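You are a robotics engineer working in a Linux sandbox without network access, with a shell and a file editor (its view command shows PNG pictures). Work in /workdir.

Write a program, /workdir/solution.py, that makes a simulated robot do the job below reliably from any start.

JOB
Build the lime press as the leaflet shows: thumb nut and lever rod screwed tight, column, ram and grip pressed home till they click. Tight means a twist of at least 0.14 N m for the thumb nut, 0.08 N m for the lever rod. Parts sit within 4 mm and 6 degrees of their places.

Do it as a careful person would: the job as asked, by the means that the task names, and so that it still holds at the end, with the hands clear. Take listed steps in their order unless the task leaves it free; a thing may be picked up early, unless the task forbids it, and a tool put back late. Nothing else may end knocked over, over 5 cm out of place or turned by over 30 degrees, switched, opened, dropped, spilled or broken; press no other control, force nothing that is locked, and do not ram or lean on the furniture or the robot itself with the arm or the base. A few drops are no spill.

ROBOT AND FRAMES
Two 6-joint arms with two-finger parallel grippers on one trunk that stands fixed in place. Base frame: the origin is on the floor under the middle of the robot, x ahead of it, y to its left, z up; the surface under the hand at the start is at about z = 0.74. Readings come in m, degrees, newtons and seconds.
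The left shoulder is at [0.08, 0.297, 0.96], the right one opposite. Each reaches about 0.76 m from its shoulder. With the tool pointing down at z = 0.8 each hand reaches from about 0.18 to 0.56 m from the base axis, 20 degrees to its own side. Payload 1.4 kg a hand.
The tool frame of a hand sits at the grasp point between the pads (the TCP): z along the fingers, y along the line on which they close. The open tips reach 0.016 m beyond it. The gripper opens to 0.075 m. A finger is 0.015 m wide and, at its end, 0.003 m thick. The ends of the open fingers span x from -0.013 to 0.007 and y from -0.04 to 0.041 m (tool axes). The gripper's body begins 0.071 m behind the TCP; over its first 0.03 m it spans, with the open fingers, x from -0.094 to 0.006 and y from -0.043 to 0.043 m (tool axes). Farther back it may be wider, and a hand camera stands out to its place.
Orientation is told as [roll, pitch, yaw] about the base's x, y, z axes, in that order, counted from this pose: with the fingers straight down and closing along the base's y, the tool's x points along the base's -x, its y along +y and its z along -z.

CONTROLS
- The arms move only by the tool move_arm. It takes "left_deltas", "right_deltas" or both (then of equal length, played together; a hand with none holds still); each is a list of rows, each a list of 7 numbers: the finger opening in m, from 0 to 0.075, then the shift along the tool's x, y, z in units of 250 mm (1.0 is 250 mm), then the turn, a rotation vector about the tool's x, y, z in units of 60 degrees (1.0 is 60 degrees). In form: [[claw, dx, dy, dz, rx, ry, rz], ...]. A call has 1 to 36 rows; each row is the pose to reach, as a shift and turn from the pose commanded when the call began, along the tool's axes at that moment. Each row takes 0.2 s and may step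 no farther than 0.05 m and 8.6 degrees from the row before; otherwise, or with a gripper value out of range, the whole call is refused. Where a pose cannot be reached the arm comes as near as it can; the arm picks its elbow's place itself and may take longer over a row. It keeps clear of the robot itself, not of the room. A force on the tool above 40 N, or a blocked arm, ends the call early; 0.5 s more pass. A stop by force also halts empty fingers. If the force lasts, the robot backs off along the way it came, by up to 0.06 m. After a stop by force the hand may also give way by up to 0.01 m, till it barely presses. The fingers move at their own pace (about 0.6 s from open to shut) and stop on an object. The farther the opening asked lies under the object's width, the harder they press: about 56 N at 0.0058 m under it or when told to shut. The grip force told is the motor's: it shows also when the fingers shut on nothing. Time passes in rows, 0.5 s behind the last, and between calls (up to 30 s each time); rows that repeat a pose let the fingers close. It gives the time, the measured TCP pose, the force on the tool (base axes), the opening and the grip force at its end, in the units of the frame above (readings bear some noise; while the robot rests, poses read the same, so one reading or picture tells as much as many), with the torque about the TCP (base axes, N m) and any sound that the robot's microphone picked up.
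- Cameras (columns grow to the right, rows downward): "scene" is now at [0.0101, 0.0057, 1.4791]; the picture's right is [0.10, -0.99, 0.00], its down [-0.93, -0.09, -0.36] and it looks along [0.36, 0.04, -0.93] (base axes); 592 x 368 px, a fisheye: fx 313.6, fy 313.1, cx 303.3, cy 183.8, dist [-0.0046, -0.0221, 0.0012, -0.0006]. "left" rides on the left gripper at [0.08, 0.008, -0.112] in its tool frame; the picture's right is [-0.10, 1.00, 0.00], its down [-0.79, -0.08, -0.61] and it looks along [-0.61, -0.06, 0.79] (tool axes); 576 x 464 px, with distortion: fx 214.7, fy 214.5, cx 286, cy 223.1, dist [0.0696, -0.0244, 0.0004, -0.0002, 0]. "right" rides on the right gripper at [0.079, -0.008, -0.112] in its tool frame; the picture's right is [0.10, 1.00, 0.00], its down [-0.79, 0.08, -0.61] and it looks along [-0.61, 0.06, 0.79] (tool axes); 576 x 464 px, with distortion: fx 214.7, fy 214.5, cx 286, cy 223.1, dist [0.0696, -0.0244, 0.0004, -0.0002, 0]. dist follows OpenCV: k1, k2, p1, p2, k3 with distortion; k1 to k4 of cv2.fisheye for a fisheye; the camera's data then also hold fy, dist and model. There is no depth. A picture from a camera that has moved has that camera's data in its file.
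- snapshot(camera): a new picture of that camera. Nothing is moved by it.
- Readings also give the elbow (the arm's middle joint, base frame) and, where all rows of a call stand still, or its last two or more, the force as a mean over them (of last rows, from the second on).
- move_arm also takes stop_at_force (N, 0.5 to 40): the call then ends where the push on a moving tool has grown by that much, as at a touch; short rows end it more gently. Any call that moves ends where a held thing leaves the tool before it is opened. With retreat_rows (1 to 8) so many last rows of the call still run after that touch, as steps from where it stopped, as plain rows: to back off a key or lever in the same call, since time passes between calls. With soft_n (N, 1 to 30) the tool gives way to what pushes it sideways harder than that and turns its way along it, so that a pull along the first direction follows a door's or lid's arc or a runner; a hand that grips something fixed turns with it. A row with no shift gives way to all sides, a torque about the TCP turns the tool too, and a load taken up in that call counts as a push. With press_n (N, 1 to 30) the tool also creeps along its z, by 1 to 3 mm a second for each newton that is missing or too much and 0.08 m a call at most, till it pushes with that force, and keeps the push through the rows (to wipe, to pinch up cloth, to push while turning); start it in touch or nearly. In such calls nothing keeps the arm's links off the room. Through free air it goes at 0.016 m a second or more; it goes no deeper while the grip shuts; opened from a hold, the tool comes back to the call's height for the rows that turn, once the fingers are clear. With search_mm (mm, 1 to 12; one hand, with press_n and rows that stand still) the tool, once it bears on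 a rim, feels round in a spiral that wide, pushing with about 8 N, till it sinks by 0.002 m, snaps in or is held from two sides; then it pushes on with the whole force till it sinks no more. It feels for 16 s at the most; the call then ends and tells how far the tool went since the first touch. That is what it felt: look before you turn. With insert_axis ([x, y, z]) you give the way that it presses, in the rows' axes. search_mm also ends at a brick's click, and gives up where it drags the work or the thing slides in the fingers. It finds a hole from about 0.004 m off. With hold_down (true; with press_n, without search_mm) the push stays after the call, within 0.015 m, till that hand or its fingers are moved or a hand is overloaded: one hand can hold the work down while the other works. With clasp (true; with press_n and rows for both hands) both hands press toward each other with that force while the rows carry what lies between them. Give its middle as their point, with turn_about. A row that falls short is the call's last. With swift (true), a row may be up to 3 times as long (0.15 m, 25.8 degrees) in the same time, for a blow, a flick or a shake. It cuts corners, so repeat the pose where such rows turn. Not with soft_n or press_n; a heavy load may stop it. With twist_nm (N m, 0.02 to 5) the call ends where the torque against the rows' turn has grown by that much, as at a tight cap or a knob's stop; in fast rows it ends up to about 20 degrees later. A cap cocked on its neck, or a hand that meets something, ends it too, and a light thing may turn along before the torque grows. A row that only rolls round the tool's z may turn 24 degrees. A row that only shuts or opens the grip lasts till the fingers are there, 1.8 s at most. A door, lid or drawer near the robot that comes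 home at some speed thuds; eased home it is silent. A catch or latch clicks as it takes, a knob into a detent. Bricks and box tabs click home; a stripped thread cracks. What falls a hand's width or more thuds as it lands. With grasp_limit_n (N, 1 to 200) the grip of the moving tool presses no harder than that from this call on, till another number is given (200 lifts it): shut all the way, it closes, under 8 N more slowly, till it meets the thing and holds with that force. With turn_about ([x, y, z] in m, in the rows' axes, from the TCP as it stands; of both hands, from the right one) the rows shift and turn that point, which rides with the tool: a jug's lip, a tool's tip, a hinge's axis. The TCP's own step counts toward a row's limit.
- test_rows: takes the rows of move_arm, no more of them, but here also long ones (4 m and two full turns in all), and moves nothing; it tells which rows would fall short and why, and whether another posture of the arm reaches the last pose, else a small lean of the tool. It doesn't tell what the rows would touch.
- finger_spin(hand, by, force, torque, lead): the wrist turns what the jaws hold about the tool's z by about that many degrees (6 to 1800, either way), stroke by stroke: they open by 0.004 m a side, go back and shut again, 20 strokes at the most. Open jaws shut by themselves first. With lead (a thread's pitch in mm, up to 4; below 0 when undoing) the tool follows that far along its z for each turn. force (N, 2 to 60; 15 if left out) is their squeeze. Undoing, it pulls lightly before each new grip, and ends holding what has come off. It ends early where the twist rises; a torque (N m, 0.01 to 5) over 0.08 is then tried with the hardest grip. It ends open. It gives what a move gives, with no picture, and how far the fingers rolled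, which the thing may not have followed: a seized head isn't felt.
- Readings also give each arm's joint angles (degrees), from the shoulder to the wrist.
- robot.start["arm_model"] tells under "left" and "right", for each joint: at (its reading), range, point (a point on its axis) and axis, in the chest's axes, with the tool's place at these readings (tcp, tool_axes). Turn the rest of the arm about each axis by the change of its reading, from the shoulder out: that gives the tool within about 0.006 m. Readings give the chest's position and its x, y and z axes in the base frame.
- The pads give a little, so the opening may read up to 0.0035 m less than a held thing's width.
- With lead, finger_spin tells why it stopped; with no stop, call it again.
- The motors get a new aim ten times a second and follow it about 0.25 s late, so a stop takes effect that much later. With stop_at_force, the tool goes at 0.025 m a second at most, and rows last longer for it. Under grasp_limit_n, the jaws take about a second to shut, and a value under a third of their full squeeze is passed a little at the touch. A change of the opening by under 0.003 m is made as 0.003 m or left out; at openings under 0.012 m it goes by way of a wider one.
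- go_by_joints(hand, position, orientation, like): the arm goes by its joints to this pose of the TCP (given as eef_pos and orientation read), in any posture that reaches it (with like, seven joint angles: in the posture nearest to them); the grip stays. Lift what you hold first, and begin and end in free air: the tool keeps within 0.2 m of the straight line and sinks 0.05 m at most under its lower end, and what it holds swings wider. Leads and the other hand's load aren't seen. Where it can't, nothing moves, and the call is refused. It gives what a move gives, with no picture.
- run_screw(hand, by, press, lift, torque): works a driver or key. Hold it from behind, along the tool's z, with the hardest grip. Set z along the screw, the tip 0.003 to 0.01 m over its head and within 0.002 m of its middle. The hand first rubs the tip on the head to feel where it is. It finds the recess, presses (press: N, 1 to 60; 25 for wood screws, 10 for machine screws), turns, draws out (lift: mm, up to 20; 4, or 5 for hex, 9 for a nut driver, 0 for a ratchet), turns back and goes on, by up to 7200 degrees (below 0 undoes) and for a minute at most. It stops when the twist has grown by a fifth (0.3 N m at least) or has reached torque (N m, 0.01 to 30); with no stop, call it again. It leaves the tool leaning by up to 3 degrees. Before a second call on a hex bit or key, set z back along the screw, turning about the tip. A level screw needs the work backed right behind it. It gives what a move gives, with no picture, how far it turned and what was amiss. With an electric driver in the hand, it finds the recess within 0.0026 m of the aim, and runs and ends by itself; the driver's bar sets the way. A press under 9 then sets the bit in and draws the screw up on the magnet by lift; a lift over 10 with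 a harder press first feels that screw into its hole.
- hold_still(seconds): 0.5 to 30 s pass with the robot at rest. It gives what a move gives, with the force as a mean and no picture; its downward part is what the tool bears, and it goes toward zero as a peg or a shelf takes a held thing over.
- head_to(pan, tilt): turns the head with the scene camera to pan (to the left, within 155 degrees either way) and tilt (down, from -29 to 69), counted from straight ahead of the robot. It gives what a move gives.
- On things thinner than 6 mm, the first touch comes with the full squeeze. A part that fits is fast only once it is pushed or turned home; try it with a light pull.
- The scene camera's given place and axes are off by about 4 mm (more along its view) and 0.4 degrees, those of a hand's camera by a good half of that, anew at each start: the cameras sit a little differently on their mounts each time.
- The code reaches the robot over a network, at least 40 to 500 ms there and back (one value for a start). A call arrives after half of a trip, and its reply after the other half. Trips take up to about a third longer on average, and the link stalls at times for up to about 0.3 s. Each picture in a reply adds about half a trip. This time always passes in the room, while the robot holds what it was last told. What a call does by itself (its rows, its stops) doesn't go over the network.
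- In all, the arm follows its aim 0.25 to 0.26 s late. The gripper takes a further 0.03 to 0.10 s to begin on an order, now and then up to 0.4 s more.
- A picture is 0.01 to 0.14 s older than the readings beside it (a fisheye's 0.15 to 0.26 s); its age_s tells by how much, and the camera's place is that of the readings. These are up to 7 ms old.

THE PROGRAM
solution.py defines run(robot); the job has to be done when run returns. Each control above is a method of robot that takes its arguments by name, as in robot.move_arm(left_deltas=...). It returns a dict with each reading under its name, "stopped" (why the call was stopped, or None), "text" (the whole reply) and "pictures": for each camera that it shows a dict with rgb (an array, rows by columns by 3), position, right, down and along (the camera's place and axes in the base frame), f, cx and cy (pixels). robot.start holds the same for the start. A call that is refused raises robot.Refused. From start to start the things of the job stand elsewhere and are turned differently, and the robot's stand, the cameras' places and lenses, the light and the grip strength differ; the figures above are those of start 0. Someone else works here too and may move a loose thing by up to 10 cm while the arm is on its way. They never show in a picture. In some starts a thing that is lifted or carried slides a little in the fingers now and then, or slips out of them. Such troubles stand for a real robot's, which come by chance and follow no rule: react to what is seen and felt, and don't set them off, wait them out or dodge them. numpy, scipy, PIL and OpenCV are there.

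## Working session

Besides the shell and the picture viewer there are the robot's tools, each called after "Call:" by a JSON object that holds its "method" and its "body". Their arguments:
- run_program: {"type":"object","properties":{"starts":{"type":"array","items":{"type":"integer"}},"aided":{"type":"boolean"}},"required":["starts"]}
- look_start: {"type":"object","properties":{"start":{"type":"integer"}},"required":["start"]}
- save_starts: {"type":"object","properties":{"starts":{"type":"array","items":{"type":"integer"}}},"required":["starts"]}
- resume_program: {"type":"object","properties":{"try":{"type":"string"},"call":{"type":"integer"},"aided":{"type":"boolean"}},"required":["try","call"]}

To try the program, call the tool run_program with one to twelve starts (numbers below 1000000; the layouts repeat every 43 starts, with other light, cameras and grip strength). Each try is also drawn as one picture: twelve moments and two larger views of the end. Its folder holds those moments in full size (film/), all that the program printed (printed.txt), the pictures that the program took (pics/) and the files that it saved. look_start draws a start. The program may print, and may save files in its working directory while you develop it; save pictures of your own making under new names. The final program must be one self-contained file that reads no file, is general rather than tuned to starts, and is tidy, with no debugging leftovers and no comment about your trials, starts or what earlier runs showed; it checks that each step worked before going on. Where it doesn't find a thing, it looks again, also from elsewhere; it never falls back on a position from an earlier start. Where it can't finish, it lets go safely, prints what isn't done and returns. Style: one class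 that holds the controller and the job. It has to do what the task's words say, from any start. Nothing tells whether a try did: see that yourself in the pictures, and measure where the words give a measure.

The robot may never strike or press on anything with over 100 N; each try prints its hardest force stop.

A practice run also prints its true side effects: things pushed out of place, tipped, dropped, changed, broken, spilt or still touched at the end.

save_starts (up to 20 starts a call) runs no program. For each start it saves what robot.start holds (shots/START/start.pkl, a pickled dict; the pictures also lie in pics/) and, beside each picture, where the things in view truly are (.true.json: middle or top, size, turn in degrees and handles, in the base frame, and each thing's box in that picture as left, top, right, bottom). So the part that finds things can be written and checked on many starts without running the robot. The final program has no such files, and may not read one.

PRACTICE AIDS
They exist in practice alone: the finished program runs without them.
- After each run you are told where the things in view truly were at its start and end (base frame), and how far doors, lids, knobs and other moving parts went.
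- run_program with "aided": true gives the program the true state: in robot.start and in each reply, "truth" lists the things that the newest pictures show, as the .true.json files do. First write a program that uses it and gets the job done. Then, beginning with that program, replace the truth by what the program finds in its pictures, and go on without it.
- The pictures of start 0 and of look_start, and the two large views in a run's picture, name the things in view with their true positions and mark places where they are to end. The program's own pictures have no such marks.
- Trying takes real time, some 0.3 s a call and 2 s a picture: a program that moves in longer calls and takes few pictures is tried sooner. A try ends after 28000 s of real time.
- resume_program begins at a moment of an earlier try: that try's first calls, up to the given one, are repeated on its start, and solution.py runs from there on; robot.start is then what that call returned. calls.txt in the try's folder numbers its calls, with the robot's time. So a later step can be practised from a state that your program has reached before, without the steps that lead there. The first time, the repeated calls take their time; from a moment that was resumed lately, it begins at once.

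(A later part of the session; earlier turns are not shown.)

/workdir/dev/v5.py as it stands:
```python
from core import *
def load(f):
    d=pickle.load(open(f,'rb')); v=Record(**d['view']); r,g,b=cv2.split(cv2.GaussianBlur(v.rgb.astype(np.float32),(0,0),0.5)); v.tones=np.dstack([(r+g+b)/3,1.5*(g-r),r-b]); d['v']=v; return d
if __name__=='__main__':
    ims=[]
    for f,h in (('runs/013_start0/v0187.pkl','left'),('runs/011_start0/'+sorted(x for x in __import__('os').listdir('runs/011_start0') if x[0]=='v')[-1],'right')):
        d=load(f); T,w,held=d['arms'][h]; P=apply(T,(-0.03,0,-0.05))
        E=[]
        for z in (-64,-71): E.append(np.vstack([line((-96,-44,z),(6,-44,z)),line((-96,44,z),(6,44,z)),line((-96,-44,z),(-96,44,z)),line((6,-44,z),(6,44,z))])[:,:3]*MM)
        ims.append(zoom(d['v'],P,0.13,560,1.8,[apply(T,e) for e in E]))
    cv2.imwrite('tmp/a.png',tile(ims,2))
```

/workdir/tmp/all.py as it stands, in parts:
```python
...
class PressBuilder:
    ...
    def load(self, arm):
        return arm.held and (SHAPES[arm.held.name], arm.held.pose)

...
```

```bash
cd /workdir; grep -n "^--- nut" runs/046_start248*/log.txt; sed -n 178,266p runs/046_start248*/log.txt | cut -c1-210
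```

```text
189:--- nut  left (0, 25, 0) score 4.7 stop None cpu 0.4 t 1571.3
196:--- nut  right (0, -12, 0) score 3.2 stop [280.9 -70.3 0.0 0.0] cpu 1.1 t 1631.7
200:--- nut  left (0, 25, 0) score 4.7 stop None cpu 0.4 t 1669.5
207:--- nut  left (0, 25, 0) score 4.6 stop None cpu 0.4 t 1740.0
   load 651  est [0.1 -2.4 64.8 0.8 -1.4 -0.2] true [-0.0 -2.0 64.0] yaw 0 tilt 1 ba60/169 ba57/297 ge49/266 ge48/264 worth 0.48
   load 654  est [0.1 -2.7 52.7 0.8 -0.2 -0.5] true [-0.0 -2.0 53.0] yaw -1 tilt 1 ba61/161 ba56/297 ge48/266 ge54/265 worth 0.51
   probe 659 [-0.3 -0.4 25.9 0.6 0.5 -0.9] F [-3.8, 1.6, -3.2] w 0.0316
== state gear headin 659 t 1514.9
   lowered 663 [-0.4 -0.6 -0.1 0.3 -0.1 -0.8] F [-1.7, 0.9, 2.5] w 0.0316
   seated gear head True [0.2 -0.4 0.3 0.1 -1.9 0.3] true [-0.0 0.0 -1.0] yaw 0 tilt 2 P60/214 ge54/371 P57/473 ge62/348 P60/213 ge54/371 P57/473 ge62/348
== state gear head 667 t 1523.2
   part 670 nut error [-0.1 0.1 -0.3] -> [0.1 -0.3 -0.4] P52/427 nu55/104
   press 0 689 [-268.3 -277.7 -202.2 -0.2 -0.1 -161.3] F [-0.1, 0.4, -1.4] w 0.0254
   put down 691 nut
#### exiled nut [178.5 -200.1] (0, -12, 0)
--- nut  left (0, 25, 0) score 4.7 stop None cpu 0.4 t 1571.3
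   part 695 nut error [157.9 108.1 -0.3] -> [157.9 108.1 -0.3] P43/333 nu7/107
!!! trouble 695 the nut is not where it was
== state trouble 695 t 1589.2
   search nut 695 [157.9 108.1 -0.3]
== state search 695 t 1589.2
   found [-1.2 -0.7 -0.3] tilt 0 true tilt 0 nut~0.11 nut~0.45 nut~0.45 nut~0.29
--- nut  right (0, -12, 0) score 3.2 stop [280.9 -70.3 0.0 0.0] cpu 1.1 t 1631.7
   part 708 nut error [-1.2 -0.7 -0.3] -> [-0.7 -0.5 -0.4] P55/337 nu51/76
   press 0 725 [-168.0 -149.5 -204.8 0.4 0.6 112.0] F [-3.8, -2.5, 1.4] w 0.0254
   put down 727 nut
--- nut  left (0, 25, 0) score 4.7 stop None cpu 0.4 t 1669.5
   part 731 nut error [0.2 0.4 -0.3] -> [-0.4 -0.2 -0.2] P83/46 nu46/104
!!! trouble 740 the fingers missed the nut
== state trouble 740 t 1697.0
   search nut 742 None
== state search 742 t 1700.2
   found [-1.0 -0.8 -0.3] tilt 0 true tilt 0 nut~0.14 nut~0.18 nut~0.22 nut~0.23 nut~0.15 nut~0.20 nut~0.13 nut~0.16 nut~0.16 nut~0.15
--- nut  left (0, 25, 0) score 4.6 stop None cpu 0.4 t 1740.0
   part 755 nut error [-1.0 -0.8 -0.3] -> [-0.4 0.6 -0.4] P82/32 nu49/104
   load 768  est [4.0 -4.5 42.7 0.3 -1.0 -0.8] true [4.0 -4.0 43.0] yaw -85 tilt 1 ba46/289 ba54/367 nu60/58 nu57/41 worth 0.60
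   load 771  est [1.8 -1.7 26.7 -0.1 -0.5 -0.7] true [2.0 -1.0 26.0] yaw -85 tilt 1 ba50/327 ba55/367 nu55/58 nu51/44 worth 0.52
   probe 774 [-0.7 -0.4 7.8 0.6 0.7 -0.7] F [0.2, 0.9, 1.8] w 0.0254
   stir 775 [-0.9 -0.4 7.9 0.3 -0.0 -0.6] F [-0.7, 0.7, 1.2] w 0.0254
   load 777 touch est [-0.5 -0.5 7.9 0.1 0.0 -0.6] true [0.0 0.0 8.0] yaw -84 tilt 0 ba49/333 ba57/358 nu59/59 nu56/36 worth 0.57
== state nutin 777 t 1807.5
   lowered 777 [-0.5 -0.5 7.9 0.1 0.0 -0.6] F [-0.7, 0.7, 1.2] w 0.0254
   swing -70 h 7.26 [-1.1 -0.3 7.5 0.4 0.1 -70.2] M 0.10 [-4.8, 0.4, -2.0] w 0.0254 [0.0 0.0 8.0] yaw 207 tilt 0
   swing -70 h 6.84 [-1.1 0.7 7.6 0.3 0.3 -70.2] M 0.09 [-2.1, -0.6, 1.2] w 0.027 [0.0 0.0 7.0] yaw 86 tilt 0
   swing -70 h 6.43 [-1.3 0.5 6.5 0.4 0.5 -70.4] M 0.06 [-7.5, 2.2, 0.6] w 0.027 [0.0 0.0 7.0] yaw -32 tilt 0
   swing -70 h 6.01 [-1.7 0.8 5.8 0.6 0.5 -70.5] M 0.05 [-2.7, 0.5, 0.6] w 0.0257 [0.0 0.0 6.0] yaw 208 tilt 0
   swing -70 h 5.59 [-1.4 0.5 4.4 0.3 0.8 -70.4] M 0.05 [-9.2, 3.7, -3.1] w 0.027 [0.0 0.0 6.0] yaw 87 tilt 0
   swing -70 h 5.18 [-1.8 0.8 3.2 0.4 0.7 -70.4] M 0.06 [-5.4, 1.3, -0.4] w 0.027 [0.0 0.0 5.0] yaw -30 tilt 0
   swing -70 h 4.76 [-1.3 0.4 5.2 0.4 0.7 -70.4] M 0.08 [-8.0, 2.5, 0.1] w 0.0257 [0.0 0.0 5.0] yaw 209 tilt 0
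   swing -70 h 4.34 [-1.7 1.6 2.4 0.8 0.7 -70.3] M 0.09 [-5.6, 1.4, 0.4] w 0.0273 [0.0 0.0 5.0] yaw 88 tilt 0
   swing -70 h 3.93 [-1.2 0.2 2.3 0.3 0.4 -70.4] M 0.08 [-9.1, 3.0, -0.2] w 0.0267 [0.0 0.0 4.0] yaw -30 tilt 0
   swing -70 h 3.51 [-1.8 0.6 4.5 0.4 0.2 -70.1] M 0.06 [-7.2, 2.4, 0.2] w 0.0257 [0.0 0.0 4.0] yaw 209 tilt 0
   swing -70 h 3.09 [-1.7 1.2 1.3 0.6 0.9 -70.5] M 0.05 [-3.1, 0.7, 1.4] w 0.0273 [0.0 0.0 3.0] yaw 88 tilt 0
   swing -70 h 2.68 [-2.2 3.4 1.0 1.0 1.1 -70.1] M 0.10 [-5.6, 1.6, 0.2] w 0.0254 [0.0 0.0 3.0] yaw -18 tilt 0
   swing -70 h 2.26 [-1.5 0.7 1.2 0.5 0.2 -69.9] M 0.08 [-5.7, 1.9, -0.5] w 0.027 [0.0 0.0 3.0] yaw 221 tilt 0
   swing -70 h 1.85 [-2.0 3.3 0.6 0.8 0.8 -70.0] M 0.10 [-3.6, 2.1, -0.2] w 0.0257 [0.0 0.0 2.0] yaw 116 tilt 0
   swing -70 h 1.43 [-1.4 1.2 0.6 0.9 0.6 -69.8] M 0.12 [-6.1, 1.4, -1.9] w 0.0267 [0.0 0.0 2.0] yaw -6 tilt 0
   swing -70 h 1.02 [-1.7 3.4 0.7 0.8 0.9 -70.1] M 0.08 [-3.6, 1.0, -1.0] w 0.0254 [0.0 0.0 1.0] yaw 252 tilt 0
   swing -70 h 0.60 [-1.5 0.5 0.5 0.6 0.4 -70.0] M 0.12 [-7.1, 1.6, -1.4] w 0.027 [0.0 0.0 1.0] yaw 132 tilt 0
   swing -70 h 0.18 [-1.4 0.4 0.6 0.6 0.4 -70.2] M 0.10 [-6.0, 1.3, -1.7] w 0.0254 [0.0 0.0 1.0] yaw 26 tilt 0
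!!! trouble 883 the fingers lost the nut
== state trouble 883 t 2076.4
   load 886 touch est [2.8 2.1 -0.2 0.3 0.7 47.9] true [0.0 0.0 1.0] yaw 26 tilt 0 ba35/292 ba47/335 nu43/105 nu56/36 worth 0.50
== state nutin 886 t 2077.5
   lowered 886 [2.8 2.1 -0.2 0.3 0.7 47.9] F [6.3, 0.9, 0.3] w 0.04
   swing 41 h 0.15 [9.0 3.6 0.9 0.2 -2.2 39.4] M -0.24 [1.3, 1.2, -2.0] w 0.0359 [0.0 0.0 1.0] yaw 26 tilt 0
   swing 32 h 0.13 [10.4 1.4 1.0 0.1 -2.7 31.8] M -0.04 [5.2, -2.9, 1.0] w 0.0338 [0.0 0.0 1.0] yaw 26 tilt 0
   swing 24 h 0.10 [12.0 0.9 1.7 -0.0 -2.9 24.6] M -0.01 [4.1, -2.6, 0.8] w 0.0324 [0.0 0.0 1.0] yaw 26 tilt 0
   swing 17 h 0.08 [11.4 0.3 2.0 -0.1 -2.9 17.4] M 0.05 [4.3, -2.3, -1.7] w 0.0316 [0.0 0.0 1.0] yaw 26 tilt 0
   swing 10 h 0.06 [10.9 -0.6 1.8 -0.6 -2.6 12.0] M 0.27 [5.1, -3.4, 0.6] w 0.0313 [0.0 0.0 1.0] yaw 26 tilt 0
   swing 10 h 0.06 [11.1 -0.6 1.9 -0.6 -2.6 11.8] M 0.26 [2.2, -0.2, -3.4] w 0.0313 [0.0 0.0 1.0] yaw 26 tilt 0
   swing 9 h 0.06 [11.1 -0.8 1.9 -0.6 -2.6 11.6] M 0.33 [2.0, -0.3, -3.2] w 0.0313 [0.0 0.0 1.0] yaw 26 tilt 0
   swing 9 h 0.06 [11.0 -0.9 1.9 -0.6 -2.6 11.4] M 0.35 [2.3, -0.1, -3.1] w 0.0313 [0.0 0.0 1.0] yaw 26 tilt 0
   swing 9 h 0.06 [11.0 -0.9 1.9 -0.5 -2.6 11.3] M 0.31 [3.0, 0.8, -3.4] w 0.0313 [0.0 0.0 1.0] yaw 26 tilt 0
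   swing 9 h 0.06 [11.0 -0.8 1.9 -0.5 -2.6 11.1] M 0.35 [5.1, -2.2, 0.4] w 0.0313 [0.0 0.0 1.0] yaw 26 tilt 0
   swing 9 h 0.06 [11.0 -1.0 1.8 -0.5 -2.6 11.0] M 0.44 [5.9, -3.2, 0.4] w 0.0313 [0.0 0.0 1.0] yaw 26 tilt 0
   swing 9 h 0.06 [11.0 -1.0 1.8 -0.5 -2.6 11.0] M 0.35 [6.8, -2.8, -0.1] w 0.0313 [0.0 0.0 1.0] yaw 26 tilt 0
   swing 9 h 0.06 [11.0 -1.0 1.8 -0.5 -2.6 11.0] M 0.35 [5.6, -2.8, 0.8] w 0.0313 [0.0 0.0 1.0] yaw 26 tilt 0
   swing 9 h 0.06 [11.0 -1.0 1.8 -0.5 -2.6 11.0] M 0.34 [6.3, -2.8, 1.3] w 0.0313 [0.0 0.0 1.0] yaw 26 tilt 0
   swing 9 h 0.06 [11.0 -1.0 1.8 -0.5 -2.6 11.0] M 0.35 [5.4, -3.3, 0.4] w 0.0313 [0.0 0.0 1.0] yaw 26 tilt 0
   swing 9 h 0.06 [11.0 -1.0 1.8 -0.5 -2.6 11.0] M 0.40 [6.1, -3.2, -0.3] w 0.0313 [0.0 0.0 1.0] yaw 26 tilt 0
   swing 9 h 0.06 [11.0 -1.0 1.8 -0.5 -2.6 11.0] M 0.35 [5.8, -2.2, 0.2] w 0.0313 [0.0 0.0 1.0] yaw 26 tilt 0
   swing 9 h 0.06 [11.0 -1.0 1.8 -0.5 -2.6 11.0] M 0.35 [5.7, -2.4, 0.3] w 0.0313 [0.0 0.0 1.0] yaw 26 tilt 0
   swing 9 h 0.06 [11.0 -1.0 1.8 -0.5 -2.6 11.0] M 0.40 [5.7, -3.3, 1.1] w 0.0313 [0.0 0.0 1.0] yaw 26 tilt 0
   swing 9 h 0.06 [11.0 -1.0 1.8 -0.5 -2.6 11.0] M 0.34 [6.9, -2.9, 0.6] w 0.0313 [0.0 0.0 1.0] yaw 26 tilt 0
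   swing 9 h 0.06 [11.0 -1.1 1.8 -0.5 -2.6 10.9] M 0.33 [5.2, -2.9, 0.8] w 0.0313 [0.0 0.0 1.0] yaw 26 tilt 0
   swing 9 h 0.06 [11.0 -1.1 1.8 -0.5 -2.6 10.9] M 0.37 [6.4, -3.7, 1.4] w 0.0313 [0.0 0.0 1.0] yaw 26 tilt 0
   swing 9 h 0.06 [11.0 -1.1 1.8 -0.5 -2.6 10.9] M 0.35 [6.4, -2.8, 0.6] w 0.0313 [0.0 0.0 1.0] yaw 26 tilt 0
   swing 9 h 0.06 [11.0 -1.1 1.8 -0.5 -2.6 10.9] M 0.31 [6.4, -3.3, 0.6] w 0.0313 [0.0 0.0 1.0] yaw 26 tilt 0
   swing 9 h 0.06 [11.0 -1.1 1.8 -0.5 -2.6 10.9] M 0.32 [5.9, -3.3, 0.1] w 0.0313 [0.0 0.0 1.0] yaw 26 tilt 0
   swing 9 h 0.06 [11.0 -1.1 1.8 -0.5 -2.6 10.9] M 0.35 [4.8, -3.0, 0.4] w 0.0313 [0.0 0.0 1.0] yaw 26 tilt 0
   swing 9 h 0.06 [11.0 -1.1 1.8 -0.5 -2.6 10.9] M 0.33 [6.2, -2.5, 0.9] w 0.0313 [0.0 0.0 1.0] yaw 26 tilt 0
   swing tight
```

```bash
cd /workdir; grep -n '"nut"' -A4 src/b_shapes.py; grep -n '"gear head"' -A8 src/b_shapes.py; grep -n "FINGER" src/b_shapes.py; cat dev/devbot.py
```

```text
244:    "nut": shape(
245-        turned((9.1, 0), (9.1, 3.6), (13.5, 3.6), (13.5, 14.8), (11.1, 17.4)),
246-        [circle(4.8, 0), circle(9.1, 0), circle(13.5, 3.6), circle(13.5, 14.8), circle(11.1, 17.4)]),
247-    "ram": shape(
248-        turned((4.9, 0), (4.9, 72.2), (8.9, 72.2), (8.9, 83.8), (6.9, 86)),
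237:    "gear head": shape(
238-        [box(15.7, 15.7, 0, 32), box(30, 12.7, 2.3, 31, -45), cone(14, 14, 0, 32, -75),
239-         box(12, 12, 2.7, 10.2, -40, -26), cone(11, 11, 10.2, 30, -40, -26), box(7, 2, 9, 23, -45, 15)],
240-        [square(15.7, 32), square(15.7, 0), square(9.3, 32), corners(15.7, 0, 32), circle(5, 31, -75),
241-         circle(11, 30, -40, -26), circle(4.5, 29, -40, -26), square(12, 2.7, -40, -26), square(12, 10.2, -40, -26)]
242-        + [circle(14, z, -75, 0, 65, 295) for z in (0, 32)] + [circle(9, 17, -45, 16)[:, [0, 2, 1, 3, 5, 4]]]
243-        + [line((-69, y, z), (-16, y, z)) for y in (-12.7, 12.7) for z in (2.3, 31)]),
244-    "nut": shape(
245-        turned((9.1, 0), (9.1, 3.6), (13.5, 3.6), (13.5, 14.8), (11.1, 17.4)),
259:FINGER = np.array([(16, -5, 3.5), (8, -10, 5.2), (0, -17, 6.5), (-10, -26.4, 8.5), (-20, -36, 12.8),
273:        outer = [(6, y + side * thick, z) for z, _, thick in FINGER[:6] / MM]
274:        inner = [(least, y + side * max(0, -z) * 0.075, z) for z, least, _ in FINGER[:5] / MM]
283:                      for z, least, thick in FINGER] for side in (-1, 1)])
291:        least, thick = (np.interp(-z, -FINGER[:, 0], FINGER[:, k]) for k in (1, 2))
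311:           for x in np.arange(np.interp(-z, -FINGER[:, 0], FINGER[:, 1]), 6.1 * MM, 2 * MM)]


# ================= development layer
import pickle, base64, time, traceback, sys
np.set_printoptions(precision=2, suppress=True, linewidth=200)
TRUE = {'press base': 'base', 'square column': 'column', 'juice cup': 'cup', 'ring arm': 'ring arm', 'funnel': 'funnel', 'strainer cone': 'strainer',
        'pressing dome': 'dome', 'spacer sleeve': 'sleeve', 'gear head': 'gear head', 'thumb nut': 'nut', 'ram': 'ram', 'lever rod': 'rod', 'lever grip': 'grip', 'parts holder': 'holder', 'leaflet': 'leaflet'}
MID = {'ring arm': (-46, 0), 'gear head': (-36, -11)}
U = np.array([1e3, 1e3, 1e3, 57.3, 57.3, 57.3])
def true_pose(t):
    n = TRUE[t['name']]; yaw = (t['yaw'] + (0 if n == 'holder' else 90)) * DEG
    if n == 'grip' and t['foot_top_z'][1] - t['foot_top_z'][0] < 0.04:
        return pose(t['centre'], rotation((0, 0, yaw)) @ rotation((0, np.pi / 2, 0))) @ pose((0, 0, -0.027))
    return upright(*t['centre'][:2], t['foot_top_z'][0], yaw) @ pose((*(-np.array(MID.get(n, (0, 0))) * MM), 0))
class Spy:
    def __init__(s, robot): s.r = robot; s.start = robot.start; s.Refused = robot.Refused; s.n = 0; s.truth = {}; s.note(robot.start); s.trace = []
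    def note(s, r):
        for t in r.get('truth') or []:
            if t['name'] in TRUE and not (t['name'] in ('parts holder', 'leaflet') and t['centre'][1] > 0.33): s.truth[TRUE[t['name']]] = dict(t, n=s.n)
    def __getattr__(s, k):
        def call(**kw):
            r = getattr(s.r, k)(**kw); s.n += 1; s.note(r)
            extra = [l for l in r['text'].split('\n') if not l.startswith(('left', 'right', 'chest', 'head', 'time', 'stops so'))] if k != 'snapshot' else []
            if 'out of reach' in r['text']: extra = [l for l in r['text'].split('\n') if 'reach' in l]
            if extra: log('   >>', s.n, extra)
            return r
        return call
TRACE = []
LOG = open('log.txt', 'w')
def log(*a): print(*a, file=LOG, flush=True)
class Dev(PressBuilder):
    keep = True
    def __init__(s, robot):
        super().__init__(Spy(robot))
    def look(s, arm):
        v = super().look(arm)
        if s.keep: s.dump(v, arm.side)
        return v
    def overview(s, pan=0):
        v = super().overview(pan); s.dump(v, 'scene'); return v
    def dump(s, v, side):
        pickle.dump(dict(view={k: x for k, x in vars(v).items() if k not in ('tones', 'arm')}, side=side, state={k: x for k, x in vars(s).items() if k not in ('robot', 'reply', 'trace')}, why=sys._getframe(3).f_code.co_name + ' ' + sys._getframe(2).f_code.co_name, widths={k: x for k, x in s.reply.items() if 'width' in k}, things=dict(s.things), truth={k: t for k, t in s.robot.truth.items() if t['n'] == s.robot.n},
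                         arms={h: (s.tool(a), s.width(a), a.held and dict(vars(a.held))) for h, a in s.arms.items()}), open(f'v{s.robot.n:04d}.pkl', 'wb'))
    def fit_things(s, view, names, frame, cov, places=None):
        r = super().fit_things(view, names, frame, cov, places); s.fits = getattr(s, 'fits', []) + ['%s%.0f/%d' % (names[0][:2] if names[0] != 'base' else 'P', r.share * 100, r.count)]; return r
    def send(s, arm, aims, **options):
        q0 = arm.q
        try: return super().send(arm, aims, **options)
        finally: TRACE.append(dict(n=s.robot.n, side=arm.side, who=sys._getframe(2).f_code.co_name, q0=q0, aim=arm.aim, q=arm.q, heading=arm.heading, bias=arm.bias.copy(), friction=arm.friction, F=s.reply[arm.side + '_contact_force'], M=s.reply[arm.side + '_moment'], w=s.width(arm), grip=s.reply[arm.side + '_gripper_force'], held=arm.held and (arm.held.name, arm.held.pose), tool=s.tool(arm)))
    def check_hold(s, arm, views, doubts, touching=False):
        before = arm.held.pose; r = super().check_hold(arm, views, doubts, touching); s.flush(); n = arm.held.name; t = s.robot.truth.get(n)
        s.fits = ['%s%.0f/%d' % (k[:2], f.share * 100, f.count) for k, fs in r.fits.items() for f in fs] + ['worth %.2f' % r.worth]
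        off = apply(inv(s.things['base']) @ r.places[n], SHAPES[n].middle) - apply(inv(s.true_base()), t['centre']) if t and t['n'] >= s.robot.n - 1 else np.zeros(3)
        if r.slid or norm(off) > 0.005 or r.worth < 0.36: log('   HOLD', s.robot.n, len(views), n, 'slid' if r.slid else 'same', short(untwist(r.pose @ inv(before)) * U), 'error', short(off * 1e3), t and t['tilt'], ' '.join(s.fits))
        return r
    def flush(s):
        f, s.fits = getattr(s, 'fits', []), []
        return ' '.join(f[-10:])
    def save(s, tag):
        pickle.dump(TRACE, open('trace.pkl', 'wb')); state = {k: v for k, v in vars(s).items() if k not in ('robot', 'reply')}
        pickle.dump(state, open(f"state_{tag.replace(' ', '')}_{s.robot.n}.pkl", 'wb')); log('== state', tag, s.robot.n, 't', s.reply.get('time_s'))
    @classmethod
    def resumed(cls, robot, blob, n):
        s = cls.__new__(cls); vars(s).update(pickle.loads(base64.b64decode(blob))); s.robot = Spy(robot); s.robot.n = n; s.reply = robot.start
        if 'left_eef_pos' not in s.reply: s.take_reply(s.robot.hold_still(seconds=0.5))
        return s
    def true_base(s):
        b = s.bench; return upright(round(b[0, 3] / 0.05 + 0.1) * 0.05 - 0.005, round((b[1, 3] - 0.03) / 0.05) * 0.05 + 0.03, TABLE)
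    def error(s, n):
        t = s.robot.truth.get(n)
        if t is None or n not in s.things: return None
        return short((apply(inv(s.things['base']) @ s.things[n], SHAPES[n].middle) - apply(inv(s.true_base()), t['centre'])) * 1e3) + ('' if t['n'] >= s.robot.n - 1 else 'old')
    def survey(s):
        if 'base' in s.things: return
        super().survey(); s.flush(); log('survey', {n: s.error(n) for n in LOOSE}, 'leaflet' in s.things); s.save('survey')
    def sight_load(s, arm, touching=False):
        s.flush(); r = super().sight_load(arm, touching); log('   load', s.robot.n, 'touch' * touching, 'est', s.where(arm), 'true', s.true_off(arm.held.name), s.flush()); return r
    def where(s, arm): return short(untwist(inv(s.things['base'] @ PARTS[arm.held.name].seat) @ s.tool(arm) @ arm.held.pose) * U)
    def true_off(s, n):
        t = s.robot.truth.get(n)
        if t is None or t['n'] < s.robot.n - 1: return None
        return '%s yaw %d tilt %d' % (short((inv(s.true_base() @ PARTS[n].seat) @ np.r_[t['centre'], 1])[:3] * 1e3 - (*MID.get(n, (0, 0)), SHAPES[n].size[2] * 500)), t['yaw'] + 90, t['tilt'])
    def confirm(s, name, T, views):
        r = super().confirm(name, T, views); s.fits = getattr(s, 'fits', []) + ['%s~%.2f' % (name, r.share)]; return r
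    def sight_part(s, arm, name):
        before = s.error(name); s.flush()
        try: super().sight_part(arm, name)
        finally: log('   part', s.robot.n, name, 'error', before, '->', s.error(name), s.flush())
    def search(s, name):
        log('   search', name, s.robot.n, s.error(name)); s.save('search'); super().search(name); log('   found', s.error(name), 'tilt %.0f' % (tilt_of(s.things[name]) / DEG), 'true tilt', s.robot.truth.get(name, {}).get('tilt'), s.flush())
    def tell(s, arm, tag, pic=False):
        log('  ', tag, s.robot.n, s.where(arm), 'F', s.reply[arm.side + '_contact_force'], 'w', s.width(arm), *((s.look(s.other(arm)) and s.true_off(arm.held.name),) if pic else ()))
    def plan(s, name, early=False):
        t = time.process_time(); p = super().plan(name, early)
        if p and np.isfinite(p.score) and not np.allclose(p.take.tool, p.take.square): log('   SKEW', short(untwist(inv(p.take.square) @ p.take.tool) * U))
        if p and np.isfinite(p.score): log('---', name, 'early' * early, p.arm.side, p.take.kind, 'score %.1f' % p.score, 'stop', None if p.stop is None else short(np.r_[p.stop.pose[:2, 3] * 1e3, tilt_of(p.stop.pose) / DEG, tilt_of(p.stop.rest) / DEG]), 'cpu %.1f' % (time.process_time() - t), 't', s.reply.get('time_s'))
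        return p
    def probe(s, arm, aside):
        super().probe(arm, aside); s.tell(arm, 'probe')
    def sinks(s, arm):
        r = super().sinks(arm)
        return r
    def stir(s, arm, *a, **k):
        super().stir(arm, *a, **k); s.tell(arm, 'stir')
    def lower(s, arm):
        s.save(arm.held.name + 'in'); super().lower(arm); s.tell(arm, 'lowered')
    def centre(s, arm):
        super().centre(arm); s.tell(arm, 'centred')
    def wind(s, arm, goal):
        m = super().wind(arm, goal)
        log('   swing %.0f h %.2f' % (goal / DEG, s.unscrewed[arm.held.name] * 1e3), s.where(arm), 'M %.2f' % m, s.reply[arm.side + '_contact_force'], 'w', s.width(arm), s.true_off(arm.held.name))
        return m
    def screw(s, arm):
        super().screw(arm); log('   swing tight'); log('   tight', s.robot.n, '%.2f' % (s.unscrewed[arm.held.name] * 1e3), s.reply[arm.side + '_moment'][2])
    def put_down(s, arm, *a):
        n = arm.held.name; super().put_down(arm, *a); log('   put down', s.robot.n, n)
    def press(s, arm, force, rows=3):
        r = super().press(arm, force, rows); s.tell(arm, 'press %g' % force); return r
    def is_seated(s, arm, name):
        s.flush(); r = super().is_seated(arm, name)
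        log('   seated', name, r, short(untwist(inv(s.things['base'] @ PARTS[name].seat) @ s.things[name]) * U), 'true', s.true_off(name), s.flush()); return r
    def recover(s, arm):
        if arm.side == 'left': log('!!! trouble', s.robot.n, sys.exc_info()[1]); s.save('trouble')
        if arm.side == 'left' and not isinstance(sys.exc_info()[1], (Trouble, s.robot.Refused)): log(traceback.format_exc()); print('CRASH')
        super().recover(arm)
    def install(s, name):
        if name in s.built: return
        super().install(name); s.save(name)
def short(v): return '[' + ' '.join('%.1f' % x for x in v) + ']'
def begin(robot):
    return Dev.resumed(robot, BLOB, CALL) if BLOB else Dev(robot)
```

```bash
cd /workdir; export OMP_NUM_THREADS=1 OPENBLAS_NUM_THREADS=1; cat dev/r33.py; python3 dev/r33.py 046_start248 856 890 2>&1 | cut -c1-220; grep -l "lost the nut\|lost the rod" runs/*/log.txt runs/*/printed.txt
```

```text
import pickle,sys,numpy as np
np.set_printoptions(precision=3,suppress=True,linewidth=200)
run,a,b=sys.argv[1],int(sys.argv[2]),int(sys.argv[3])
for t in pickle.load(open(f'runs/{run}/trace.pkl','rb')):
    if a<=t['n']<=b: print(t['n'],t['side'],t['who'],'w',t['w'],'grip',t['grip'],t['tool'][:3,3]*1e3,'y',t['tool'][:3,1],'z',t['tool'][:3,2],t['F'])
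856 left regrip w 0.0397 grip 0.0 [442.138  73.371 966.874] y [-0.57   0.821 -0.003] z [ 0.351  0.24  -0.905] [2.9, -0.3, 1.5]
857 left regrip w 0.0397 grip 0.0 [441.716  73.712 963.964] y [-0.571  0.821  0.006] z [ 0.343  0.245 -0.907] [-2.9, 3.8, -0.9]
858 left regrip w 0.027 grip 20.5 [440.909  74.641 964.682] y [-0.572  0.82   0.01 ] z [ 0.342  0.249 -0.906] [-3.0, 2.8, 0.3]
859 left swing w 0.0267 grip 22.1 [444.098  84.93  964.805] y [0.996 0.093 0.006] z [ 0.044 -0.403 -0.914] [-6.1, 1.4, -1.9]
860 left regrip w 0.0397 grip 0.0 [443.22   84.601 964.917] y [ 0.996  0.085 -0.003] z [ 0.032 -0.408 -0.912] [-4.7, 0.3, -1.3]
861 left swing w 0.0402 grip 0.0 [442.848  74.16  964.303] y [-0.571  0.821  0.002] z [ 0.352  0.247 -0.903] [-2.5, 2.8, -0.4]
862 left regrip w 0.027 grip 21.6 [441.595  74.829 964.706] y [-0.575  0.818  0.009] z [ 0.345  0.253 -0.904] [-4.7, 4.6, 0.0]
863 left swing w 0.0254 grip 22.3 [443.923  87.133 964.915] y [0.996 0.089 0.001] z [ 0.037 -0.402 -0.915] [-3.6, 1.0, -1.0]
864 left regrip w 0.0394 grip 0.0 [445.528  85.236 964.324] y [0.996 0.085 0.005] z [ 0.039 -0.41  -0.911] [-4.2, 1.7, -1.2]
865 left swing w 0.0402 grip 0.1 [443.869  75.528 964.406] y [-0.569  0.822  0.003] z [ 0.35   0.246 -0.904] [-1.6, 2.3, 0.0]
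866 left regrip w 0.0402 grip 0.1 [443.153  74.562 963.998] y [-0.568  0.823  0.003] z [ 0.35   0.246 -0.904] [-3.7, 3.3, -1.5]
867 left regrip w 0.0402 grip 0.1 [442.868  74.226 964.02 ] y [-0.57   0.822  0.004] z [ 0.349  0.246 -0.904] [-2.8, 3.7, -0.7]
868 left regrip w 0.027 grip 21.4 [441.191  74.641 964.597] y [-0.572  0.82   0.008] z [ 0.346  0.25  -0.904] [-2.5, 3.5, 0.1]
869 left swing w 0.027 grip 20.6 [444.096  84.345 964.68 ] y [0.996 0.091 0.005] z [ 0.041 -0.408 -0.912] [-7.1, 1.6, -1.4]
870 left regrip w 0.0389 grip 0.1 [444.577  83.517 964.499] y [0.997 0.08  0.005] z [ 0.038 -0.414 -0.91 ] [-3.8, 1.1, 0.0]
871 left swing w 0.0394 grip 1.2 [442.783  76.909 963.728] y [-0.565  0.825  0.01 ] z [ 0.35   0.25  -0.903] [-4.7, 4.9, -1.7]
872 left regrip w 0.0394 grip 1.4 [442.678  76.824 963.955] y [-0.565  0.825  0.01 ] z [ 0.348  0.25  -0.903] [-2.3, 2.7, 0.0]
873 left regrip w 0.0394 grip 1.8 [442.294  76.269 963.822] y [-0.569  0.822  0.01 ] z [ 0.347  0.251 -0.904] [-0.6, 3.3, 2.3]
874 left regrip w 0.0394 grip 0.8 [442.045  76.047 963.648] y [-0.569  0.823  0.01 ] z [ 0.346  0.25  -0.905] [-7.0, 5.6, -1.2]
875 left regrip w 0.0392 grip 0.8 [442.342  74.803 964.227] y [-0.57   0.822  0.007] z [ 0.345  0.247 -0.905] [3.7, -1.2, 3.6]
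876 left regrip w 0.0257 grip 56.3 [441.062  74.114 964.699] y [-0.572  0.82   0.005] z [ 0.342  0.244 -0.907] [0.7, 0.6, 2.6]
877 left swing w 0.0254 grip 56.1 [444.191  84.246 964.78 ] y [0.996 0.086 0.006] z [ 0.041 -0.408 -0.912] [-6.0, 1.3, -1.7]
878 left regrip w 0.0394 grip 0.0 [443.338  83.422 964.993] y [0.996 0.085 0.001] z [ 0.036 -0.414 -0.91 ] [-3.6, 0.4, -1.1]
879 left swing w 0.041 grip 21.2 [445.961  76.61  958.836] y [-0.545  0.838  0.015] z [ 0.356  0.248 -0.901] [-2.2, 4.6, -0.8]
880 left regrip w 0.0413 grip 21.6 [445.733  76.56  959.638] y [-0.555  0.832  0.011] z [ 0.356  0.249 -0.901] [2.1, 2.3, -1.0]
881 left regrip w 0.0413 grip 21.9 [445.337  76.363 959.938] y [-0.56   0.828  0.009] z [ 0.355  0.25  -0.901] [7.7, -0.4, -0.4]
882 left regrip w 0.0413 grip 21.9 [444.733  76.601 960.262] y [-0.563  0.826  0.009] z [ 0.354  0.251 -0.901] [7.2, -0.5, 0.4]
883 left regrip w 0.04 grip 49.1 [445.712  76.289 960.449] y [-0.55   0.835  0.01 ] z [ 0.359  0.247 -0.9  ] [7.8, -1.2, -0.4]
884 left check_grip w 0.04 grip 34.2 [445.635  76.341 960.349] y [-0.55   0.835  0.01 ] z [ 0.359  0.247 -0.9  ] [6.3, 0.9, 0.3]
887 left swing w 0.0359 grip 31.0 [450.45   78.974 962.294] y [-0.416  0.91   0.002] z [ 0.441  0.203 -0.874] [1.3, 1.2, -2.0]
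888 left swing w 0.0338 grip 29.7 [451.337  77.357 962.373] y [-0.291  0.957  0.003] z [ 0.471  0.147 -0.87 ] [5.2, -2.9, 1.0]
889 left swing w 0.0324 grip 32.3 [452.612  77.584 963.071] y [-0.169  0.986  0.003] z [ 0.488  0.087 -0.868] [4.1, -2.6, 0.8]
890 left swing w 0.0316 grip 33.1 [451.747  77.698 963.357] y [-0.045  0.999  0.006] z [ 0.495  0.027 -0.868] [4.3, -2.3, -1.7]
runs/026_start3/log.txt
runs/046_start248/log.txt
runs/026_start3/printed.txt
runs/046_start248/printed.txt
```

```bash
cd /workdir; export OMP_NUM_THREADS=1 OPENBLAS_NUM_THREADS=1; cat > dev/r40.py <<'E'
import pickle,glob,numpy as np,collections
np.set_printoptions(precision=1,suppress=True,linewidth=200)
W=collections.defaultdict(list); Z=collections.defaultdict(list); G=collections.defaultdict(list); last=collections.defaultdict(list)
for f in sorted(glob.glob('runs/0[234]*/trace.pkl')):
    if f<'runs/026': continue
    T=pickle.load(open(f,'rb'))
    for name in ('nut','rod'):
        R=[t for t in T if t['held'] and t['held'][0]==name and t['who'] in('swing','regrip')]
        if not R: continue
        last[name].append((round(R[-1]['w']*1e3,1),f))
        for a,b in zip(R,R[1:]):
            if b['who']=='swing' and a['who']=='regrip' and a['grip']>15 and a['w']<(0.035 if name=='nut' else .02): W[name].append(a['w']*1e3)
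            if b['who']=='swing' and b['w']>(0.036 if name=='nut' else 0.022): Z[name].append((b['tool'][2,3]-a['tool'][2,3])*1e3); G[name].append(b['grip'])
for n in W:
    print(n,len(W[n]),'width',np.percentile(W[n],[0,0.1,1,50,99,99.9,100]),'sag',np.percentile(Z[n],[0,0.1,1,5,50,95,99,100]),'grip in open swing',np.percentile(G[n],[50,90,99,99.9,100]))
    print(sorted(last[n])[:2],sorted(last[n])[-5:],len(last[n]))
E
python3 dev/r40.py; grep -n -B6 -A8 "lost the" runs/026_start3/log.txt | cut -c1-200 | head -40
```

```text
nut 2040 width [25.  25.1 25.2 26.4 27.4 28.6 31.7] sag [-7.4 -7.  -6.  -4.4 -1.   2.3  4.2  7. ] grip in open swing [ 0.1  0.1  0.3  1.9 21.2]
[(0.0, 'runs/026_start2/trace.pkl'), (24.9, 'runs/032_start130/trace.pkl')] [(26.8, 'runs/031_start98/trace.pkl'), (26.9, 'runs/026_start1/trace.pkl'), (26.9, 'runs/034_start24/trace.pkl'), (26.9, 'runs/034_start29/trace.pkl'), (31.3, 'runs/046_start248/trace.pkl')] 77
rod 726 width [14.6 14.6 14.8 15.2 15.6 15.6 15.6] sag [-6.6 -6.5 -5.5 -4.3 -0.5  4.1  6.7  8.1] grip in open swing [0.1 0.1 0.2 0.2 0.3]
[(14.3, 'runs/030_start52/trace.pkl'), (14.6, 'runs/032_start130/trace.pkl')] [(15.1, 'runs/031_start98/trace.pkl'), (15.1, 'runs/032_start98/trace.pkl'), (15.1, 'runs/034_start25/trace.pkl'), (15.1, 'runs/039_start35/trace.pkl'), (15.2, 'runs/039_start41/trace.pkl')] 74
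146-   swing -25 h 2.0 [0.5 0.8 1.4 -0.2 0.2 -25.3] M 0.02 w 0.0268 [0.0 0.0 2.3] yaw 217 tilt 0
147-   swing -25 h 1.7 [5.5 1.4 0.7 0.1 -1.0 -25.4] M 0.08 w 0.0255 [0.0 0.0 2.3] yaw 117 tilt 0
148-   swing -25 h 1.4 [1.1 0.9 0.9 0.1 -0.1 -25.3] M 0.02 w 0.0255 [0.0 0.0 1.3] yaw 27 tilt 0
149-   swing -25 h 1.0 [0.8 0.9 0.9 -0.1 -0.1 -25.2] M 0.02 w 0.026 [0.0 0.0 1.3] yaw -60 tilt 0
150-   swing -25 h 0.7 [0.3 1.3 0.8 -0.2 -0.3 -25.5] M 0.05 w 0.0265 [0.0 0.0 1.3] yaw 215 tilt 0
151-   swing -25 h 0.4 [3.9 1.2 0.5 0.0 -0.9 -25.2] M 0.03 w 0.0255 [0.0 0.0 0.3] yaw 117 tilt 0
152:!!! trouble 581 the fingers lost the nut
153-== state trouble 581 t 1236.8
154-   load 584 touch est [0.9 2.7 0.6 -0.2 -0.3 59.8] true [0.0 0.0 0.3] yaw 112 tilt 0 P45/438 nu52/72 P48/251 nu54/56
155-== state nutin 584 t 1238.0
156-   lowered 584 [0.9 2.7 0.6 -0.2 -0.3 59.8] F [6.1, 5.5, 4.5] w 0.0278 [0.0 0.0 0.3] yaw 112 tilt 0
157-   swing -25 h 8.0 [0.4 0.7 1.0 -0.9 0.5 -24.7] M 0.18 w 0.027 [0.0 0.0 0.3] yaw 53 tilt 0
158-   swing 3 h 8.0 [-0.0 0.9 6.1 -0.3 -0.1 2.2] M 0.02 w 0.0252 [0.0 0.0 0.3] yaw 53 tilt 0
159-   swing 1 h 8.0 [0.0 0.8 6.1 -0.3 -0.1 1.1] M 0.12 w 0.025 [0.0 0.0 0.3] yaw 53 tilt 0
160-   swing -1 h 8.0 [-0.3 0.8 6.3 -0.5 -0.1 -0.2] M 0.35 w 0.025 [0.0 0.0 0.3] yaw 53 tilt 0
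```

```bash
cd /workdir; export OMP_NUM_THREADS=1 OPENBLAS_NUM_THREADS=1; cat dev/off.py; cat dev/ed.py; cat dev/x13.py; cat dev/x14.py; ls runs/046_start248/state*
```

```text
"""offline access to logged views with the state at their time"""
from v5 import *
import copy, collections, os
exec(open('/workdir/dev/devbot.py').read().replace("open('log.txt', 'w')","open('/dev/null','w')"))
def upgrade(s):
    s.handled=getattr(s,'handled',set()); s.doubtful=getattr(s,'doubtful',set())
    if hasattr(s,'lost'): return
    s.lost=set(); s.bench=s.things.get('base'); s.racked={n:IN_HOLDER[n] for n in s.racked}; s.built={n:inv(s.bench)@s.things[n] for n in s.built}
    for a in s.arms.values():
        if getattr(a,'held',None): a.held.taken=a.held.pose
def case(f):
    d=load(f); s=PressBuilder.__new__(PressBuilder); vars(s).update(d['state']); s.reply=d['widths']; d['s']=s; upgrade(s); d['f']=f[5:-4]
    if d['side']!='scene': d['v'].arm=s.arms[d['side']]
    return d
def cases(pattern,why=''):
    for f in sorted(glob.glob(f'runs/{pattern}/v*.pkl')):
        d=pickle.load(open(f,'rb'))
        if why in d.get('why',''): yield case(f)
def true_base(s):
    b=s.things['base']; return upright(round(b[0,3]/0.05+0.1)*0.05-0.005,round((b[1,3]-0.03)/0.05)*0.05+0.03,TABLE)
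def err(d,n,T=None):
    s=d['s']; t=d['truth'].get(n)
    if t is None: return None
    T=s.places()[n] if T is None else T
    return (apply(inv(s.things['base'])@T,SHAPES[n].middle)-apply(inv(true_base(s)),t['centre']))*1e3
def state(run,tag):
    s=PressBuilder.__new__(PressBuilder); vars(s).update(pickle.load(open(sorted(glob.glob(f'runs/{run}/state_{tag}*.pkl'))[0],'rb'))); s.reply={'left_gripper_width':.075,'right_gripper_width':.075}; upgrade(s); return s
def sub(f,a,b,n=1):
    s=open(f).read(); assert s.count(a)>=1,(f,a[:60]); assert n!=1 or s.count(a)==1,(f,a[:60],s.count(a)); open(f,'w').write(s.replace(a,b))
def cut(f,a,b,new):
    s=open(f).read(); i=s.index(a); j=s.index(b,i) if b else len(s); open(f,'w').write(s[:i]+new+s[j:])
A,B,C,D,F,J,V=['/workdir/'+x for x in('src/a_geo.py','src/b_shapes.py','src/c_vision.py','src/d_job.py','src/e_find.py','src/e_job.py','dev/devbot.py')]
def run(robot):
    s = begin(robot)
    try: s.build()
    except Exception: log(traceback.format_exc()); print('CRASH')
    print('built', len(s.built)); s.save('end'); s.overview(); log('END', s.reply['time_s'], {n: s.true_off(n) for n in PARTS})
class Dropper(Dev):
    def send(s, arm, aims, **options):
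        who = [sys._getframe(k).f_code.co_name for k in (2, 3)]
        mode = s.drops.get(arm.held.name) if arm.held and not arm.opening else None
        if mode == 'lift' and who[1] == 'raise_load' or mode == 'carry' and who[0] == 'travel' and len(aims) > 6:
            n = arm.held.name; del s.drops[n]
            k = max(2, int(len(aims) * (s.dice.uniform(0.5, 0.9) if mode == 'lift' else s.dice.uniform(0.1, 0.45))))
            super().send(arm, aims[:k]); arm.opening = min(OPEN, arm.held.width + 0.012)
            super().send(arm, (aims[k:] + aims[-1:] * 3)[:3]); arm.opening = 0.0
            s.take_reply(s.robot.hold_still(seconds=1.0))
            raise Trouble(f'INJECTED {mode} {n} z {((s.tool(arm) @ arm.held.pose)[2, 3] - TABLE) * 1e3:.0f}')
        return super().send(arm, aims, **options)
import io
def run(robot):
    s = Dropper(robot); s.dice = np.random.default_rng(int(robot.start['pictures']['scene']['rgb'].sum()))
    s.drops = {n: 'lift' if s.dice.random() < 0.65 else 'carry' for n in PARTS if s.dice.random() < 0.42}; plan = dict(s.drops)
    out = io.StringIO()
    with contextlib.redirect_stdout(out):
        try: s.build()
        except Exception: log(traceback.format_exc()); print('CRASH')
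        for n in list(s.drops):
            try:
                log('#### fetch only', n); arm = s.persist(s.fetch, n) if s.drops.update({n: 'lift'}) is None else None
                log('#### fetched', n); s.put_back(arm)
            except Trouble as e: log('#### failed', n, e); print('Failed fetch', n, e)
            except Exception: log(traceback.format_exc()); print('CRASH')
    log(out.getvalue()); print(plan); print('\n'.join(l[:150] for l in out.getvalue().split('\n') if l.startswith(('Giv', 'CRA', 'Fail'))))
    print('built', len(s.built), 'troubles', out.getvalue().count('Trouble')); s.save('end'); s.overview(); log('END', s.reply['time_s'], {n: s.true_off(n) for n in PARTS})
runs/046_start248/state_column_110.pkl
runs/046_start248/state_columnin_100.pkl
runs/046_start248/state_cup_174.pkl
runs/046_start248/state_cupin_171.pkl
runs/046_start248/state_dome_488.pkl
runs/046_start248/state_domein_462.pkl
runs/046_start248/state_end_1000.pkl
runs/046_start248/state_funnel_327.pkl
runs/046_start248/state_funnelin_322.pkl
runs/046_start248/state_gearhead_667.pkl
runs/046_start248/state_gearheadin_659.pkl
runs/046_start248/state_nut_917.pkl
runs/046_start248/state_nutin_777.pkl
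runs/046_start248/state_nutin_886.pkl
runs/046_start248/state_ram_956.pkl
runs/046_start248/state_ramin_946.pkl
runs/046_start248/state_ringarm_289.pkl
runs/046_start248/state_ringarmin_281.pkl
runs/046_start248/state_search_135.pkl
runs/046_start248/state_search_210.pkl
runs/046_start248/state_search_355.pkl
runs/046_start248/state_search_427.pkl
runs/046_start248/state_search_43.pkl
runs/046_start248/state_search_493.pkl
runs/046_start248/state_search_586.pkl
runs/046_start248/state_search_627.pkl
runs/046_start248/state_search_695.pkl
runs/046_start248/state_search_742.pkl
runs/046_start248/state_sleeve_561.pkl
runs/046_start248/state_sleevein_554.pkl
runs/046_start248/state_strainer_402.pkl
runs/046_start248/state_strainerin_392.pkl
runs/046_start248/state_survey_50.pkl
runs/046_start248/state_trouble_135.pkl
runs/046_start248/state_trouble_210.pkl
runs/046_start248/state_trouble_355.pkl
runs/046_start248/state_trouble_427.pkl
runs/046_start248/state_trouble_493.pkl
runs/046_start248/state_trouble_586.pkl
runs/046_start248/state_trouble_626.pkl
runs/046_start248/state_trouble_695.pkl
runs/046_start248/state_trouble_740.pkl
runs/046_start248/state_trouble_76.pkl
runs/046_start248/state_trouble_883.pkl
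runs/046_start248/state_trouble_968.pkl
runs/046_start248/state_trouble_986.pkl
runs/046_start248/state_trouble_987.pkl
runs/046_start248/state_trouble_988.pkl
runs/046_start248/state_trouble_989.pkl
runs/046_start248/state_trouble_990.pkl
runs/046_start248/state_trouble_991.pkl
runs/046_start248/state_trouble_997.pkl
```

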